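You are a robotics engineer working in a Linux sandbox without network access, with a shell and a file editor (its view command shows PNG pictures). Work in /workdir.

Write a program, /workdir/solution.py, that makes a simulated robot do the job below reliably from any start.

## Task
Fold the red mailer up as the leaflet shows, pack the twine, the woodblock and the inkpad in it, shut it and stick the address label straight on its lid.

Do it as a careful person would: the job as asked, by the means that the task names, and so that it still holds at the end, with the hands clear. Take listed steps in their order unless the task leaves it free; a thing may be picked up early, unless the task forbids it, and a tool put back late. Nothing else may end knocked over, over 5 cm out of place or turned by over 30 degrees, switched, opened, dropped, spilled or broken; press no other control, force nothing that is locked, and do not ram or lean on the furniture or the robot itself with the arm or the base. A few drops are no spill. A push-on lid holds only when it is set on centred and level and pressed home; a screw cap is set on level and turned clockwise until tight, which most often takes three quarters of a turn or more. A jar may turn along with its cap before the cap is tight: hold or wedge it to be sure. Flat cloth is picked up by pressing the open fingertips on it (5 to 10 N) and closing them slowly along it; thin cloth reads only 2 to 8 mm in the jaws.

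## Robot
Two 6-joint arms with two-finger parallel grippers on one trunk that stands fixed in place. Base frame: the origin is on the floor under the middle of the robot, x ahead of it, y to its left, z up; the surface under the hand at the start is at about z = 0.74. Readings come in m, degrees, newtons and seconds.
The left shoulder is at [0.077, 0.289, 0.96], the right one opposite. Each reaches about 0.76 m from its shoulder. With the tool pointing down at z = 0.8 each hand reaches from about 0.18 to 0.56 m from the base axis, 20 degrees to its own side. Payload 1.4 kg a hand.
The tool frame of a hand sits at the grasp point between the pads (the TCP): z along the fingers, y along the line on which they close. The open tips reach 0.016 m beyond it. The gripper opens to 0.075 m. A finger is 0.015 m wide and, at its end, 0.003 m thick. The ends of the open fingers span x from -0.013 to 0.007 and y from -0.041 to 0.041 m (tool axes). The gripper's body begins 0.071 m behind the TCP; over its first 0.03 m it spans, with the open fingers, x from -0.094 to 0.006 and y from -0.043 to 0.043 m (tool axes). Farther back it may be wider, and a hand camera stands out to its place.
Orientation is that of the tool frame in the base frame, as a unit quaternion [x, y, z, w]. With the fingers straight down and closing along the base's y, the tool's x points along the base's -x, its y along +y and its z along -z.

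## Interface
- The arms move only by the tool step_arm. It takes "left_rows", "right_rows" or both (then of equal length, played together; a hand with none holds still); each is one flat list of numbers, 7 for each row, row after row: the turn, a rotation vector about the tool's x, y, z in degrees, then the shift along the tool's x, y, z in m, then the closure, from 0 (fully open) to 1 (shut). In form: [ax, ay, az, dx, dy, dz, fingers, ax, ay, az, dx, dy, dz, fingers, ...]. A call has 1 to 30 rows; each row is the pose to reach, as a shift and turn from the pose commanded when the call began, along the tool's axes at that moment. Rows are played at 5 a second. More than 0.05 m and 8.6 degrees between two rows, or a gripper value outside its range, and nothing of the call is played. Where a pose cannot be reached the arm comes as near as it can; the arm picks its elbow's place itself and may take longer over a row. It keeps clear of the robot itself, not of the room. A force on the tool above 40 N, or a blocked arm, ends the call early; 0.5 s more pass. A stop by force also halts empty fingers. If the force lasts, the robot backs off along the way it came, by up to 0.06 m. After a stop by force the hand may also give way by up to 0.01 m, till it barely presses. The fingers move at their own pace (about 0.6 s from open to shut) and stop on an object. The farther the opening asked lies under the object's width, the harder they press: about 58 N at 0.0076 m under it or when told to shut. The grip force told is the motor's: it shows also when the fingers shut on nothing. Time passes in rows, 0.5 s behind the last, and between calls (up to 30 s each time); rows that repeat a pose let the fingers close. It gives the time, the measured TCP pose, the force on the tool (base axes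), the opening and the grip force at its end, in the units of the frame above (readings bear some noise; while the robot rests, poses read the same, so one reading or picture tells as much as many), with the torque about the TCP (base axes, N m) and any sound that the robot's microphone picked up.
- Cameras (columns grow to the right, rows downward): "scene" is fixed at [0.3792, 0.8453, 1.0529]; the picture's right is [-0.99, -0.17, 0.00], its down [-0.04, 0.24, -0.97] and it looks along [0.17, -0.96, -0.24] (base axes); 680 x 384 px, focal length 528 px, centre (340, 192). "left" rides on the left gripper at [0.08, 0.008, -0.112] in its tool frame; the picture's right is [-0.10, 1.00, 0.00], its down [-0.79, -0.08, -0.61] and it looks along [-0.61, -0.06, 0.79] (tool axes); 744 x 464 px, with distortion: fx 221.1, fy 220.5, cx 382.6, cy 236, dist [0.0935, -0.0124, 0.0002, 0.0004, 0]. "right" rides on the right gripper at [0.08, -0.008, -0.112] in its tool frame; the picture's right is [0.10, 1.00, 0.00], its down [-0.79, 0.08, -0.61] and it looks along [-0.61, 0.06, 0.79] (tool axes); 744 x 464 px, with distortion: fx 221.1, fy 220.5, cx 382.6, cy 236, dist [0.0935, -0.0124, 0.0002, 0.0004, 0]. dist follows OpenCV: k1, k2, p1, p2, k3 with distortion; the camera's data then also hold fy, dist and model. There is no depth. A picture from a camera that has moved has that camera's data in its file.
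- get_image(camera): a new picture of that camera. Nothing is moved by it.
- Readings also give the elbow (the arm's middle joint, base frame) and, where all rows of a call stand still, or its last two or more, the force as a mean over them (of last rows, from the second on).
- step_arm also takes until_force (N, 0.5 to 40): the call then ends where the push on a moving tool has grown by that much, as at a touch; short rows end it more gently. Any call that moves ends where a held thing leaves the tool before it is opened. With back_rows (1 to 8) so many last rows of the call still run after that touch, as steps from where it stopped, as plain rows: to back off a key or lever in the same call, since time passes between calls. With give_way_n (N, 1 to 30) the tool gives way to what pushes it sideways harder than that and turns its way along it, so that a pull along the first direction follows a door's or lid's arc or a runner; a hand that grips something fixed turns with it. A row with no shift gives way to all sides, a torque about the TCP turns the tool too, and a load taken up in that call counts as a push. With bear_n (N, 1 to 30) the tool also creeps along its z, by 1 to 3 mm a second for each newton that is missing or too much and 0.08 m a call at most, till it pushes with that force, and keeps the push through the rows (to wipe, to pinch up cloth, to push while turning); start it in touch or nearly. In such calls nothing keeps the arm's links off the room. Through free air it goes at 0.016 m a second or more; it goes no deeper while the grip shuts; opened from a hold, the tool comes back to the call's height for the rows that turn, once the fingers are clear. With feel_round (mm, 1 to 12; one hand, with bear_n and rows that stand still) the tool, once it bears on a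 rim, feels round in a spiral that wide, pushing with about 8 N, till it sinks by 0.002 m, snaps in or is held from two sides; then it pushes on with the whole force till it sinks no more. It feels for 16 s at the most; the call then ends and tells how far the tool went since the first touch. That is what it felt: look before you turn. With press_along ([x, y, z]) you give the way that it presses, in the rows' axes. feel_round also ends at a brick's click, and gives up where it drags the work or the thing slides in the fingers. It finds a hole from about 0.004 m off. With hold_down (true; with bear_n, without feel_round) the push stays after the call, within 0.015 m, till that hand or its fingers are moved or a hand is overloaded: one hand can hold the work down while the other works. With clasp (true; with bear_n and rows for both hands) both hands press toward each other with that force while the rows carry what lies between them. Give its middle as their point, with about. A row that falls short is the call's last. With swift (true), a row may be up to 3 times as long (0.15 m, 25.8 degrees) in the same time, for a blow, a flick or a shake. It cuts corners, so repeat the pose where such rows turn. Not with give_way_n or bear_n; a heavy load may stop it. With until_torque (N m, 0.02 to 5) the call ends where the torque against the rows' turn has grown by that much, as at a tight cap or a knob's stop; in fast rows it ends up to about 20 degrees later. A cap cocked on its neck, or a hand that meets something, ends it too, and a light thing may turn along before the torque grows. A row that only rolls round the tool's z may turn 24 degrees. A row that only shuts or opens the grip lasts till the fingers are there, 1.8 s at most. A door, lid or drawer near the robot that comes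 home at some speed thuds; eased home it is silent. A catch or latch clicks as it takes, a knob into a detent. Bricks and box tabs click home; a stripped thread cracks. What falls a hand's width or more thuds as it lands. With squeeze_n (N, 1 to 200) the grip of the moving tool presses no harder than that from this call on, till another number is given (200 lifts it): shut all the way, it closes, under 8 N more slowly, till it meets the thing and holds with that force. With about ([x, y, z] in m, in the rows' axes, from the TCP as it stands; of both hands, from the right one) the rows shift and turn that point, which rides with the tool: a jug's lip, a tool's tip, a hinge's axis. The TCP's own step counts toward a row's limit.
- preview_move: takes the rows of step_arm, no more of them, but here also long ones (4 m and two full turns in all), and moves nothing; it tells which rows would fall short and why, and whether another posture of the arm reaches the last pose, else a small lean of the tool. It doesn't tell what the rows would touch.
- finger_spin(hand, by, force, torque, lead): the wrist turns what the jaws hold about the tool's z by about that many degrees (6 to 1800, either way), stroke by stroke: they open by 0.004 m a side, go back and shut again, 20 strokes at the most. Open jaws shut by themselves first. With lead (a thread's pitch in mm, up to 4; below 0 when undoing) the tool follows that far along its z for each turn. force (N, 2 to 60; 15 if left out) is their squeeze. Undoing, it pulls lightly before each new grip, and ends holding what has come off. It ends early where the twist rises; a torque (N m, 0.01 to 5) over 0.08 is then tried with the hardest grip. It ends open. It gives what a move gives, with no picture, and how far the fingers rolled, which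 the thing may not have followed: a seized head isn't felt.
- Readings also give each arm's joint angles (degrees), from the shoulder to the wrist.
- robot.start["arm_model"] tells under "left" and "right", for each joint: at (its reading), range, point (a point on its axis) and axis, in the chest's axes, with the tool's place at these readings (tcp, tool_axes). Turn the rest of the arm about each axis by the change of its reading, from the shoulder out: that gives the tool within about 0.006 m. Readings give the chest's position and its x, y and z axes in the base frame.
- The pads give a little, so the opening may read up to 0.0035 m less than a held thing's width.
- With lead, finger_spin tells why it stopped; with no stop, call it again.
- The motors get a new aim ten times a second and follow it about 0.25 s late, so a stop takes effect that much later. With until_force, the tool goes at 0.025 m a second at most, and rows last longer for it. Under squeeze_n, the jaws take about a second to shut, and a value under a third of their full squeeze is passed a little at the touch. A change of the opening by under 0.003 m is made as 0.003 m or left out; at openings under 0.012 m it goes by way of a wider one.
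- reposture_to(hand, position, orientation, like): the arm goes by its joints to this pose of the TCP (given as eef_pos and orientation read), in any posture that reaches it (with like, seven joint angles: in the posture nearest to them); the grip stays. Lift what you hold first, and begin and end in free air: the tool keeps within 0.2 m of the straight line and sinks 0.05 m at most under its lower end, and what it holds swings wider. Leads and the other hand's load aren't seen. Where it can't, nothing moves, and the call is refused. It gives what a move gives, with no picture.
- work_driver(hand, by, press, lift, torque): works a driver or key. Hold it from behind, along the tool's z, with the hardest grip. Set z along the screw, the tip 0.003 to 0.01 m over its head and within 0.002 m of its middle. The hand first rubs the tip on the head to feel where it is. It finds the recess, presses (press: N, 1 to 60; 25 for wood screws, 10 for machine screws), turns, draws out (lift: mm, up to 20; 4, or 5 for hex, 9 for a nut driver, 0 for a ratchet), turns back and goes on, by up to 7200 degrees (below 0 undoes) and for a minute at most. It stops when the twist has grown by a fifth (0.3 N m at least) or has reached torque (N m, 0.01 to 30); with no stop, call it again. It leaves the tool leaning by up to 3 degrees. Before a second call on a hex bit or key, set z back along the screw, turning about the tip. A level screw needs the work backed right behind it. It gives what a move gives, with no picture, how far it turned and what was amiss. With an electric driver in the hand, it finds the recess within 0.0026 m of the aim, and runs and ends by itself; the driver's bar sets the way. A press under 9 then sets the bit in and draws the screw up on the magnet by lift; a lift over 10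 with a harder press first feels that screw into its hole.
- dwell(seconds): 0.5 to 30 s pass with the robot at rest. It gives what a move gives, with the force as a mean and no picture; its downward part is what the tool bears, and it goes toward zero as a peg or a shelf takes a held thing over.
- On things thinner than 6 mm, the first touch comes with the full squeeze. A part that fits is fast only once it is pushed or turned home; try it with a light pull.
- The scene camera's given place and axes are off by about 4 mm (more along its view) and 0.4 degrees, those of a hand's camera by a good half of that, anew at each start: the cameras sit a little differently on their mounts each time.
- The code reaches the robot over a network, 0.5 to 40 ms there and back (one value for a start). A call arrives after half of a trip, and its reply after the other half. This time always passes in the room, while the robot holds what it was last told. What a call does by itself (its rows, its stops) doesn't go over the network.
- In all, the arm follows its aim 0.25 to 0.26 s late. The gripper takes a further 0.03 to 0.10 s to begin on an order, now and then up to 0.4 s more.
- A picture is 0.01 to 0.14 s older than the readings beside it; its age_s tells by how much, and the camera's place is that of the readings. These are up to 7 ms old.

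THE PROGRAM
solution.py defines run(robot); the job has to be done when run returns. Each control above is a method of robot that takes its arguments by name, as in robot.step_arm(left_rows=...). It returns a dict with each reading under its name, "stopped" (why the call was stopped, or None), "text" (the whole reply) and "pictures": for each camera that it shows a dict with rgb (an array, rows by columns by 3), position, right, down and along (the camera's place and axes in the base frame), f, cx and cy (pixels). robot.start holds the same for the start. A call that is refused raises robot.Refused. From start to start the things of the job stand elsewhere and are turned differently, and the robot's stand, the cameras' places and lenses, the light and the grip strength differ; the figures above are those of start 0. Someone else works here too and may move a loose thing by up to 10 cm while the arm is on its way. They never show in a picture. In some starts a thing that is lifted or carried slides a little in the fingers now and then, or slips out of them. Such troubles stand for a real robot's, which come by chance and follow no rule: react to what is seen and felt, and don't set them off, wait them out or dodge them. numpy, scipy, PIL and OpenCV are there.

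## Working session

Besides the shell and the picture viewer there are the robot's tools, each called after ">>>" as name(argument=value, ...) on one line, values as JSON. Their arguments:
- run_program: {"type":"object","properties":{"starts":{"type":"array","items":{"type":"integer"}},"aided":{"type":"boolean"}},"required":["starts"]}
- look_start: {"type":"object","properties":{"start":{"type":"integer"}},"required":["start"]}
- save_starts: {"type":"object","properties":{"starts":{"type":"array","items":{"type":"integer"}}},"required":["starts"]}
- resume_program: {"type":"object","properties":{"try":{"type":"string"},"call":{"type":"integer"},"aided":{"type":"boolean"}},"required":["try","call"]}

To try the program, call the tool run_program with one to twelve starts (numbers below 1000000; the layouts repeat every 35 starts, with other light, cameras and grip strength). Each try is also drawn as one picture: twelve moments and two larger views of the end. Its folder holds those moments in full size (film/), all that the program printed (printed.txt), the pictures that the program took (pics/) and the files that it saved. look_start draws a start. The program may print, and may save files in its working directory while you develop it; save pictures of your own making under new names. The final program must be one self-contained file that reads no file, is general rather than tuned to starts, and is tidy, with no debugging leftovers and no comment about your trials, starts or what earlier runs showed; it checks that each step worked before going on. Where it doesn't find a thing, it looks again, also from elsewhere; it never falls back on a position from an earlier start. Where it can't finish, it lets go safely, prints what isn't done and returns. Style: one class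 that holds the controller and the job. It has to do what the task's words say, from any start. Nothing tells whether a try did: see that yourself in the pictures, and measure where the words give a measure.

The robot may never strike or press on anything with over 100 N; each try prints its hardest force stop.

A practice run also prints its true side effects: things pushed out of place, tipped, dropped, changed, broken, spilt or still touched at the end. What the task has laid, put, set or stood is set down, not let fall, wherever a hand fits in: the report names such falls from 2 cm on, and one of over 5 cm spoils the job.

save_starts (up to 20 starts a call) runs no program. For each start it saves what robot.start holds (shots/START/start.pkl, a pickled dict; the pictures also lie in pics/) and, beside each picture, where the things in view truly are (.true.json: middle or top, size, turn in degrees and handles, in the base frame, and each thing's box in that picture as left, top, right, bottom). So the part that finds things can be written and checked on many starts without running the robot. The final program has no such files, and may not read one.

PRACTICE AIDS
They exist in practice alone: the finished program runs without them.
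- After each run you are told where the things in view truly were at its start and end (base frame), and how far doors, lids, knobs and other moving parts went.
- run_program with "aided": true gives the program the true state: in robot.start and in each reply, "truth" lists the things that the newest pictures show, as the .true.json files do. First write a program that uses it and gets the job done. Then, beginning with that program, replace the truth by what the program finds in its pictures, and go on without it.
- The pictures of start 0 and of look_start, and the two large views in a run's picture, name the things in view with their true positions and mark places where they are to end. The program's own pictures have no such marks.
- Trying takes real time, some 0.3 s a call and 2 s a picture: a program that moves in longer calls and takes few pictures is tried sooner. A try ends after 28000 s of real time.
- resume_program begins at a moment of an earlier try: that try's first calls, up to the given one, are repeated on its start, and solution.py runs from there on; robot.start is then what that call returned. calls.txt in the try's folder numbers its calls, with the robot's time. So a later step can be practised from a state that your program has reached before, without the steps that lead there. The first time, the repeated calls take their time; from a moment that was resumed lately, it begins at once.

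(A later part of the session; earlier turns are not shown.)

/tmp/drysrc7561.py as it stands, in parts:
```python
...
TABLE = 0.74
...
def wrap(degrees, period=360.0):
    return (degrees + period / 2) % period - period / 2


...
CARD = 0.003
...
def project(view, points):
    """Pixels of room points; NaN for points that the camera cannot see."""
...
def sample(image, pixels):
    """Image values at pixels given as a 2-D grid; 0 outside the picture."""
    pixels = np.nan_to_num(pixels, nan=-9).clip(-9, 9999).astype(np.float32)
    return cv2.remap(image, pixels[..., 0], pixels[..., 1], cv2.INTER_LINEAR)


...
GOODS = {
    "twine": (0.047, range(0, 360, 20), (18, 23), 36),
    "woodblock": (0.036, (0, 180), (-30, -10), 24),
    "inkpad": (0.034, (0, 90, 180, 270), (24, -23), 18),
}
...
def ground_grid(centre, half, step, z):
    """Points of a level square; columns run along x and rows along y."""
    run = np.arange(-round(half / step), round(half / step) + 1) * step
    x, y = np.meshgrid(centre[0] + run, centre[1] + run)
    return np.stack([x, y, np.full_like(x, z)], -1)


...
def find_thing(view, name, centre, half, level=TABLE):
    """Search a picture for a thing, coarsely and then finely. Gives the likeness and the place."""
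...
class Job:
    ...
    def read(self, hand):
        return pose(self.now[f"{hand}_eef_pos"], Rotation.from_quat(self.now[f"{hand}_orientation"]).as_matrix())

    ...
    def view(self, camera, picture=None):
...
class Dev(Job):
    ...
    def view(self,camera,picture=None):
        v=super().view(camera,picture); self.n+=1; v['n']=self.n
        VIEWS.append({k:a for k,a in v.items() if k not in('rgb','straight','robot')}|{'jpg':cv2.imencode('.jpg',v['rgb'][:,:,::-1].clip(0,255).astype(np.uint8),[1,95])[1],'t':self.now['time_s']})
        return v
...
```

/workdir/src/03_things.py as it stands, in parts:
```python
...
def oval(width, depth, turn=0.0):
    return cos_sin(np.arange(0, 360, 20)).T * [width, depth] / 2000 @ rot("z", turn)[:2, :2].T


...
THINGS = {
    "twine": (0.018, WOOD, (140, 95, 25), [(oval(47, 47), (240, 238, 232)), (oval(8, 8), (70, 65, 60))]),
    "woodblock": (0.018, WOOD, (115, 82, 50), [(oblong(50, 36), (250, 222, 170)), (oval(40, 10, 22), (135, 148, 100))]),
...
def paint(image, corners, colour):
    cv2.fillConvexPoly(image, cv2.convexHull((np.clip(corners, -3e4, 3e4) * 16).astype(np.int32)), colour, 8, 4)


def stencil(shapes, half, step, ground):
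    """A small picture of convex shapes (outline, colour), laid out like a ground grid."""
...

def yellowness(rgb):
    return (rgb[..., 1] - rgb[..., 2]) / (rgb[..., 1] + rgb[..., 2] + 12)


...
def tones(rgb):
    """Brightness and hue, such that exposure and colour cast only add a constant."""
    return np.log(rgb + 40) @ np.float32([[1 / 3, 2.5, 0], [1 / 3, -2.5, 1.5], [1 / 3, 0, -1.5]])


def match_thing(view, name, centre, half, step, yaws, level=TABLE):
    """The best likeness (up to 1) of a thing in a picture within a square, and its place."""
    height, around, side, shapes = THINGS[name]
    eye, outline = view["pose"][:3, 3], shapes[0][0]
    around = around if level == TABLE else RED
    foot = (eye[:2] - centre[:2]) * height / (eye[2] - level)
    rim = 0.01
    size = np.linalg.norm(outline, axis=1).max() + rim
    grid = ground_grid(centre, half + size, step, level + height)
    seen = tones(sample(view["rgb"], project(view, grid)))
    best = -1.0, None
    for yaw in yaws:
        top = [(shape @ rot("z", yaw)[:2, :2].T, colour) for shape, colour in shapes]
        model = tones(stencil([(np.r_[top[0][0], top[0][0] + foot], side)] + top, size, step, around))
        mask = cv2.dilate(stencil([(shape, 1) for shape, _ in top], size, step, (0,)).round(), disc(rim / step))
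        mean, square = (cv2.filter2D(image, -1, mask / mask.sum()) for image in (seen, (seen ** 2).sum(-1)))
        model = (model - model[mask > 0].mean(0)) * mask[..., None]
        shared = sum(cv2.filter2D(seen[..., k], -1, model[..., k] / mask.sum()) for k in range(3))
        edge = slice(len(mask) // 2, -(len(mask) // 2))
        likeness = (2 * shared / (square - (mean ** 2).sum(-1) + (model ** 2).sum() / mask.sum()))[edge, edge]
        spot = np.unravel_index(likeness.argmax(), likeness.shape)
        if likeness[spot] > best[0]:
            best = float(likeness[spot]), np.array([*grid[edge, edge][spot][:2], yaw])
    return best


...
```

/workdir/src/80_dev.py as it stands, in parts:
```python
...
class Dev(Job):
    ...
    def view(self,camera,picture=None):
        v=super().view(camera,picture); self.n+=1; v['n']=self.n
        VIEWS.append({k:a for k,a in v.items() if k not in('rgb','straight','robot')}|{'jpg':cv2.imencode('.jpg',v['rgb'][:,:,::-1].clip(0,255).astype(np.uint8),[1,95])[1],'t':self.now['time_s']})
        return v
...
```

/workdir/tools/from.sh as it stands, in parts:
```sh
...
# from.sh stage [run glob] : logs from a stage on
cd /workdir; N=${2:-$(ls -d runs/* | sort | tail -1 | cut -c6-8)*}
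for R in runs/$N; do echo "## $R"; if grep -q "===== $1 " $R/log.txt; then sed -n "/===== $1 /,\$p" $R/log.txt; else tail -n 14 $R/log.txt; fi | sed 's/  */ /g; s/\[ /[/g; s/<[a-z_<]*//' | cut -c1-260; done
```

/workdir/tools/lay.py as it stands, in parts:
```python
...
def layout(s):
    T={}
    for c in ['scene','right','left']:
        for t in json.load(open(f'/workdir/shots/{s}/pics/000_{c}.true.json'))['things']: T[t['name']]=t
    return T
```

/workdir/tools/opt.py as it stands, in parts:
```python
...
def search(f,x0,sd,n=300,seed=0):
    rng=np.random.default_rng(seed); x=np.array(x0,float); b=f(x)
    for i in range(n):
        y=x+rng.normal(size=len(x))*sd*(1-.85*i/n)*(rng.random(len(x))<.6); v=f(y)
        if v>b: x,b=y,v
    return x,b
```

View /tmp/o.jpg

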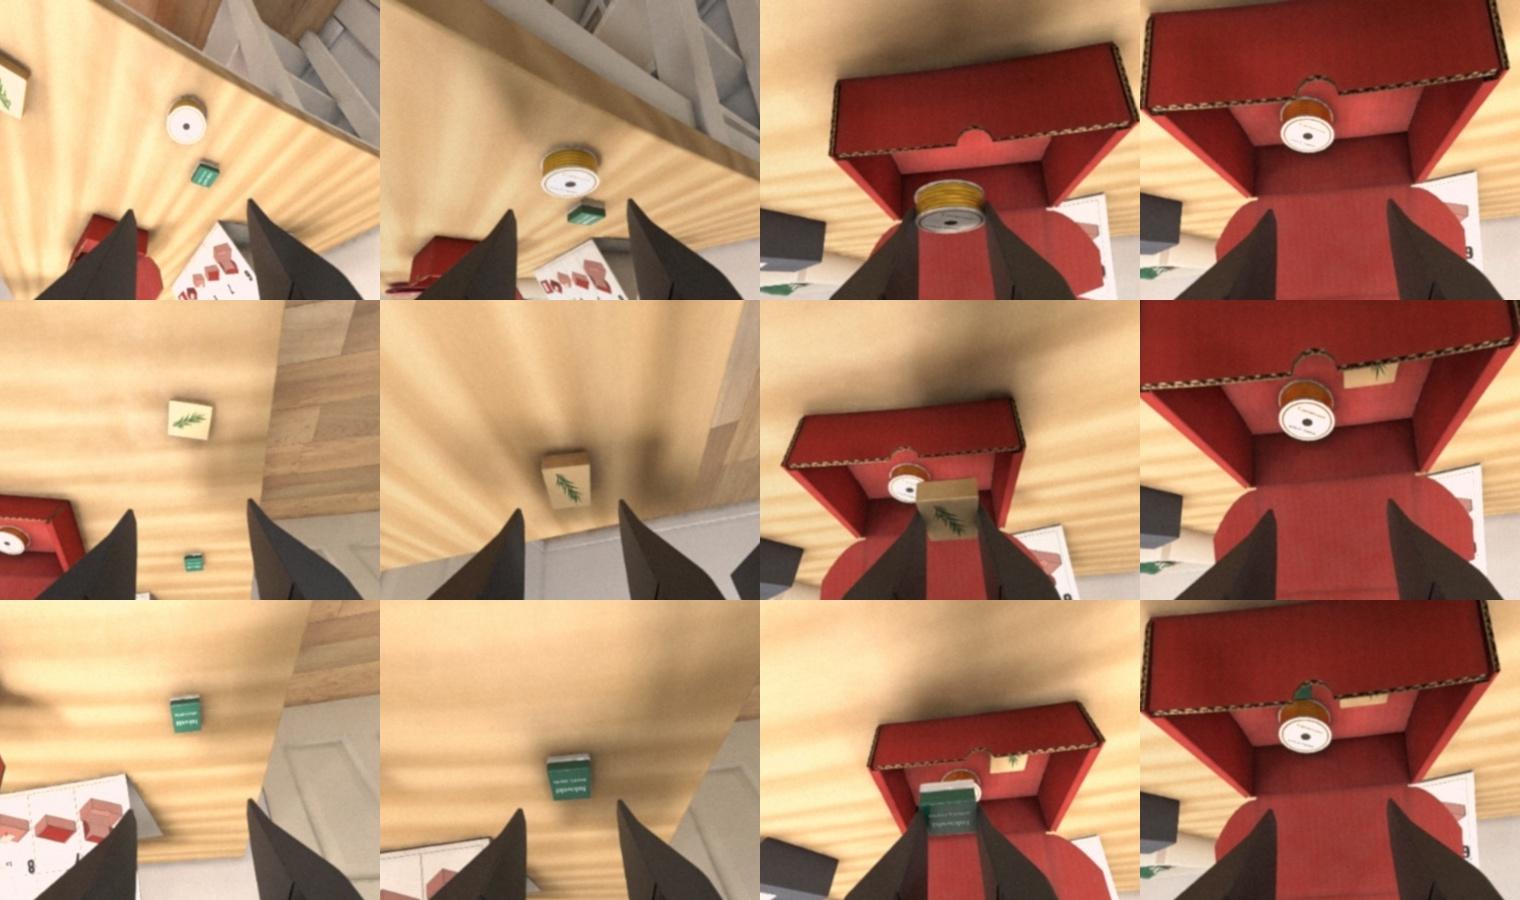

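```bash
cd /workdir && cat > tools/items.py <<'EOF'
"""dataset of hand views with true item places"""
import sys,json; sys.path.insert(0,'/workdir')
from tools.lk import *
from tools.lay import layout
def dataset(pats):
    out=[]
    for pat in pats:
      for d in sorted(glob.glob('/workdir/runs/'+pat)):
        if not os.path.exists(d+'/looks.pkl'): continue
        R=Run(os.path.basename(d)); T0=layout(int(d.split('start')[1])%35)
        log=open(d+'/log.txt').read(); g=re.search(r'\[(\d+)\] gripped',log); tg=int(g[1]) if g else 60
        for n,v in R.V.items():
            T=v.get('T') or (T0 if v['t']<min(tg,130) else None)
            if not T or v['camera']=='scene': continue
            for name in GOODS:
                if name not in T: continue
                c=np.array(T[name]['centre']); u=project(v,c); w=v['pose'][:3,3]-c; dist=np.linalg.norm(w)
                if 60<u[0]<680 and 30<u[1]<195 and dist<.42 and w[2]/dist>.35 and c[2]<.756: out.append((R,n,name,c,T[name]['yaw'],dist))
    return out
EOF
python3 - <<'EOF'
import sys; sys.path.insert(0,'/workdir')
from tools.items import *
D=dataset(['051*','052*']); print(len(D)); rows={k:[] for k in GOODS}
for R,n,name,c,yaw,dist in D:
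    v=R.view(n); l,p=find_thing(v,name,c,.015)
    im=sample(v['rgb'],project(v,ground_grid(p,.04,.0005,TABLE+.018)))[:,:,::-1].clip(0,255).astype(np.uint8).copy()
    cv2.putText(im,'%.2f'%l,(2,14),0,.5,(255,0,0),1); rows[name].append(im)
cv2.imwrite('/tmp/o.jpg',np.vstack([np.hstack((r[::max(1,len(r)//9)]*9)[:9]) for r in rows.values()]))
EOF
```

```text
41Traceback (most recent call last):
  File "<stdin>", line 5, in <module>
  File "/workdir/tools/lk.py", line 14, in view
    v['robot']=robot_mask(v['rgb']); v['slack']=np.full(6,.01) if v['camera']=='scene' else SLACK+.1*abs(v['lag'])
                                                                                                         ~^^^^^^^
KeyError: 'lag'
```

View /tmp/o.jpg

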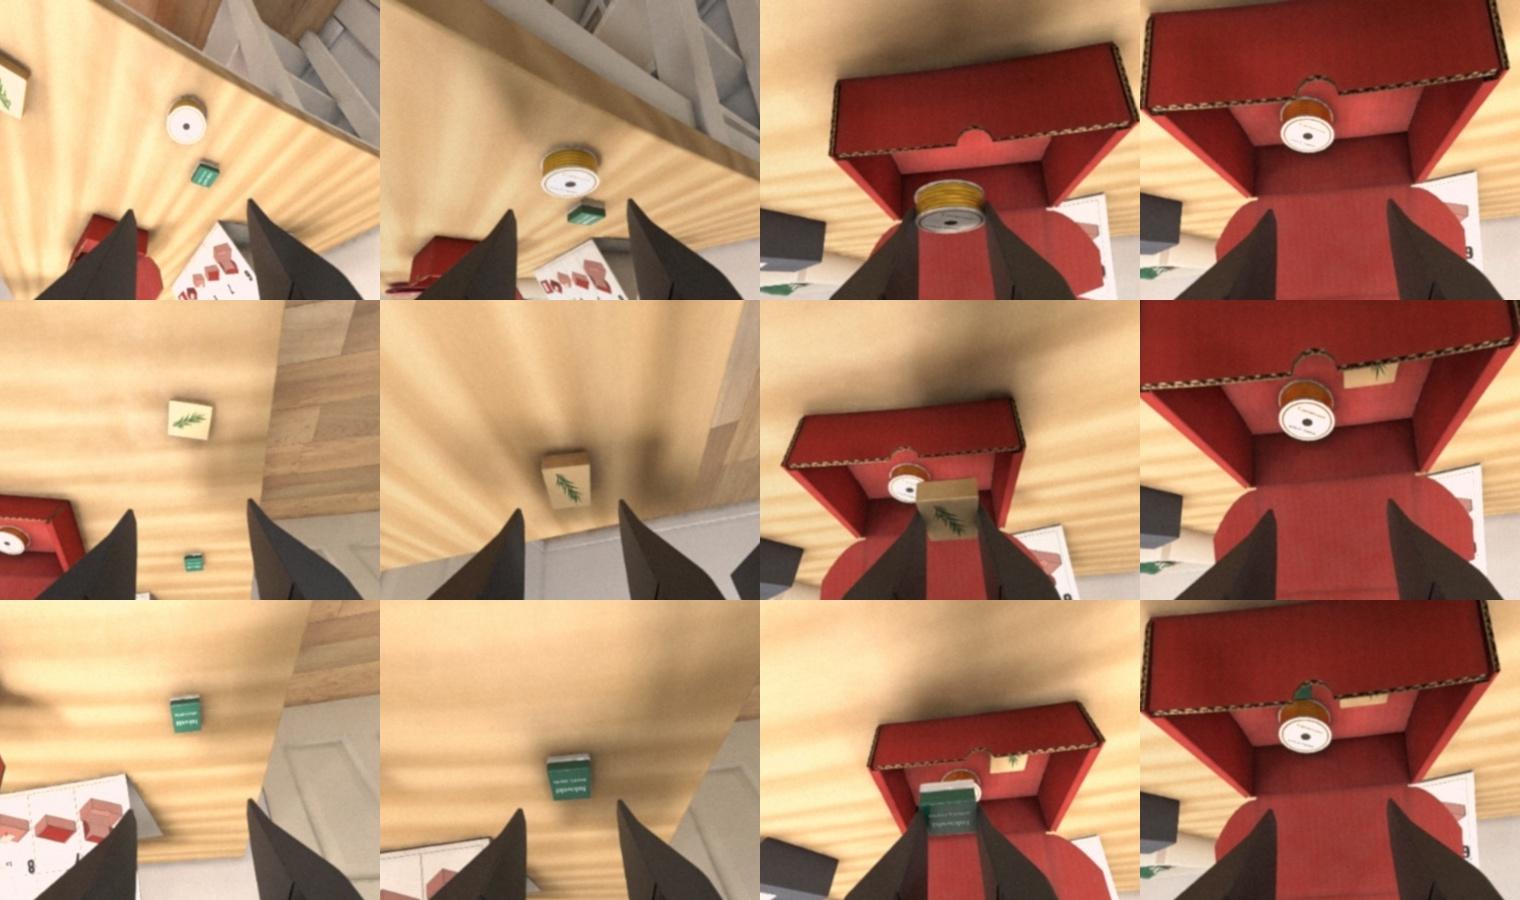

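```bash
cd /workdir && sed -i "s/'t':self.now\['time_s'\]})$/'t':self.now['time_s'],'T':dict(self.T)})/" src/80_dev.py && grep -c "'T':dict" src/80_dev.py; rm /tmp/o.jpg; python3 - <<'EOF'
import sys; sys.path.insert(0,'/workdir')
from tools.items import *
D=dataset(['052*']); print(len(D)); rows={k:[] for k in GOODS}
for R,n,name,c,yaw,dist in D:
    v=R.view(n); l,p=find_thing(v,name,c,.015)
    im=sample(v['rgb'],project(v,ground_grid(p,.04,.0005,TABLE+.018)))[:,:,::-1].clip(0,255).astype(np.uint8).copy()
    cv2.putText(im,'%.2f'%l,(2,14),0,.5,(255,0,0),1); rows[name].append(im)
cv2.imwrite('/tmp/o.jpg',np.vstack([np.hstack((r[::max(1,len(r)//9)]*9)[:9]) for r in rows.values()]))
EOF
```

```text
1
29
```

View /tmp/o.jpg

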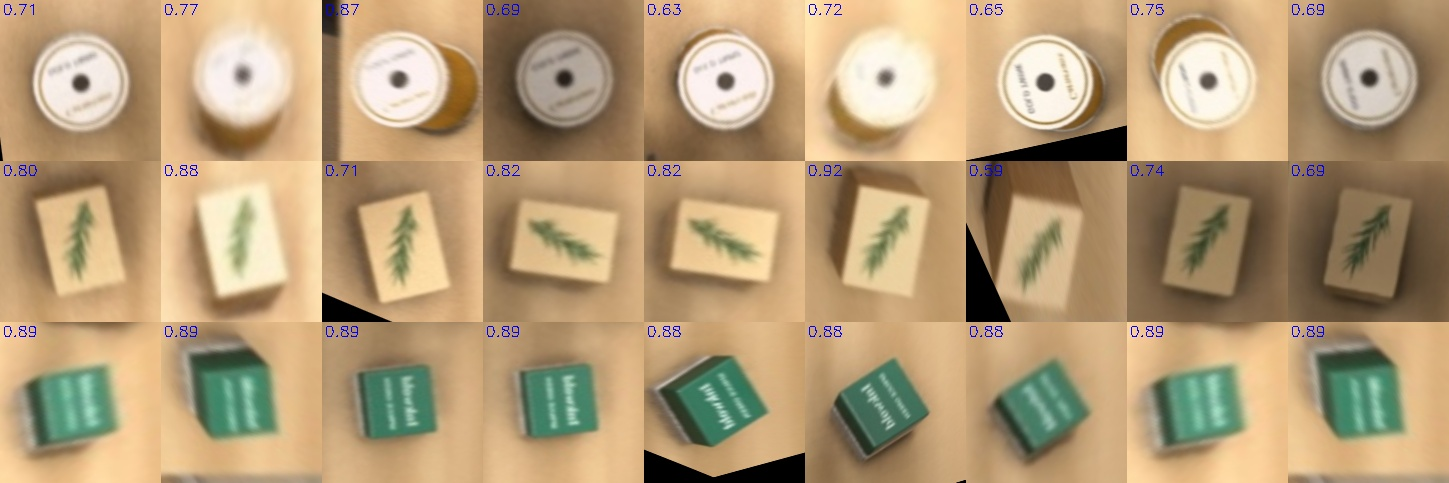

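```bash
cd /workdir && cat > tools/evi.py <<'EOF'
import sys; sys.path.insert(0,'/workdir')
from tools.items import *
cv2.setNumThreads(1)
D=dataset(sys.argv[1:]); P={k:[] for k in GOODS}; N={k:[] for k in GOODS}; E={k:[] for k in GOODS}
for R,n,name,c,yaw,dist in D:
    v=R.view(n); lev=TABLE+CARD*(c[2]>.7505); l,p=find_thing(v,name,c,.015,lev); P[name].append(l); E[name].append(wrap(p[2]-yaw,90))
    v=dict(v); rgb=v['rgb'].copy(); m=np.zeros(rgb.shape[:2],np.uint8); u=project(v,c+np.c_[oval(75,75),np.zeros(18)])
    if not np.isfinite(u).all(): continue
    paint(m,u,1); v['rgb']=cv2.inpaint(rgb.astype(np.uint8),m,3,cv2.INPAINT_TELEA).astype(np.float32)
    N[name].append(find_thing(v,name,c,.17)[0])
for k in GOODS: print(k,len(P[k]),'true',np.sort(P[k])[:5]*100,'med %.2f'%np.median(P[k]),'false',np.sort(N[k])[-4:]*100,'yaw',np.sort(np.abs(E[k]))[-3:])
EOF
python3 tools/evi.py '052*'; python3 - <<'EOF'
p='/workdir/src/03_things.py'; s=open(p).read()
s=s.replace('''    seen = tones(sample(view["rgb"], project(view, grid)))
''','''    seen = tones(blur(sample(view["rgb"], project(view, grid)), 0.0015 / step))
''')
s=s.replace('''        model = tones(stencil([(np.r_[top[0][0], top[0][0] + foot], side)] + top, size, step, around))
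''','''        body = np.r_[top[0][0], top[0][0] + foot]
        cover = stencil([(body, 1)], size, step, (0,))
        light = 1 - 0.6 * (name in GOODS) * blur(cover, 0.006 / step) * (1 - cover)
        model = tones(blur(stencil([(body, side)] + top, size, step, around) * light[..., None], 0.0015 / step))
''')
s=s.replace('''def yellowness(rgb):''','''def blur(image, sigma):
    return cv2.GaussianBlur(image, (0, 0), sigma)


def yellowness(rgb):''')
s=s.replace("[(oval(47, 47), (240, 238, 232)), (oval(8, 8), (70, 65, 60))]","[(oval(47, 47), (245, 230, 215)), (oval(8.5, 8.5), (70, 65, 60))]")
open(p,'w').write(s)
EOF
python3 tools/evi.py '052*'
```

```text
twine 13 true [63 65 65 69 69] med 0.71 false [43 49 51 51] yaw [8 13 13]
woodblock 9 true [59 69 71 74 80] med 0.80 false [45 54 56 62] yaw [1 1 11]
inkpad 7 true [88 88 88 89 89] med 0.89 false [37 37 48 48] yaw [1 2 6]
twine 13 true [72 75 79 80 82] med 0.85 false [51 55 57 58] yaw [8 13 13]
woodblock 9 true [69 79 84 88 89] med 0.89 false [54 57 62 69] yaw [1 1 13]
inkpad 7 true [93 93 93 94 94] med 0.94 false [38 42 53 53] yaw [1 3 5]
```

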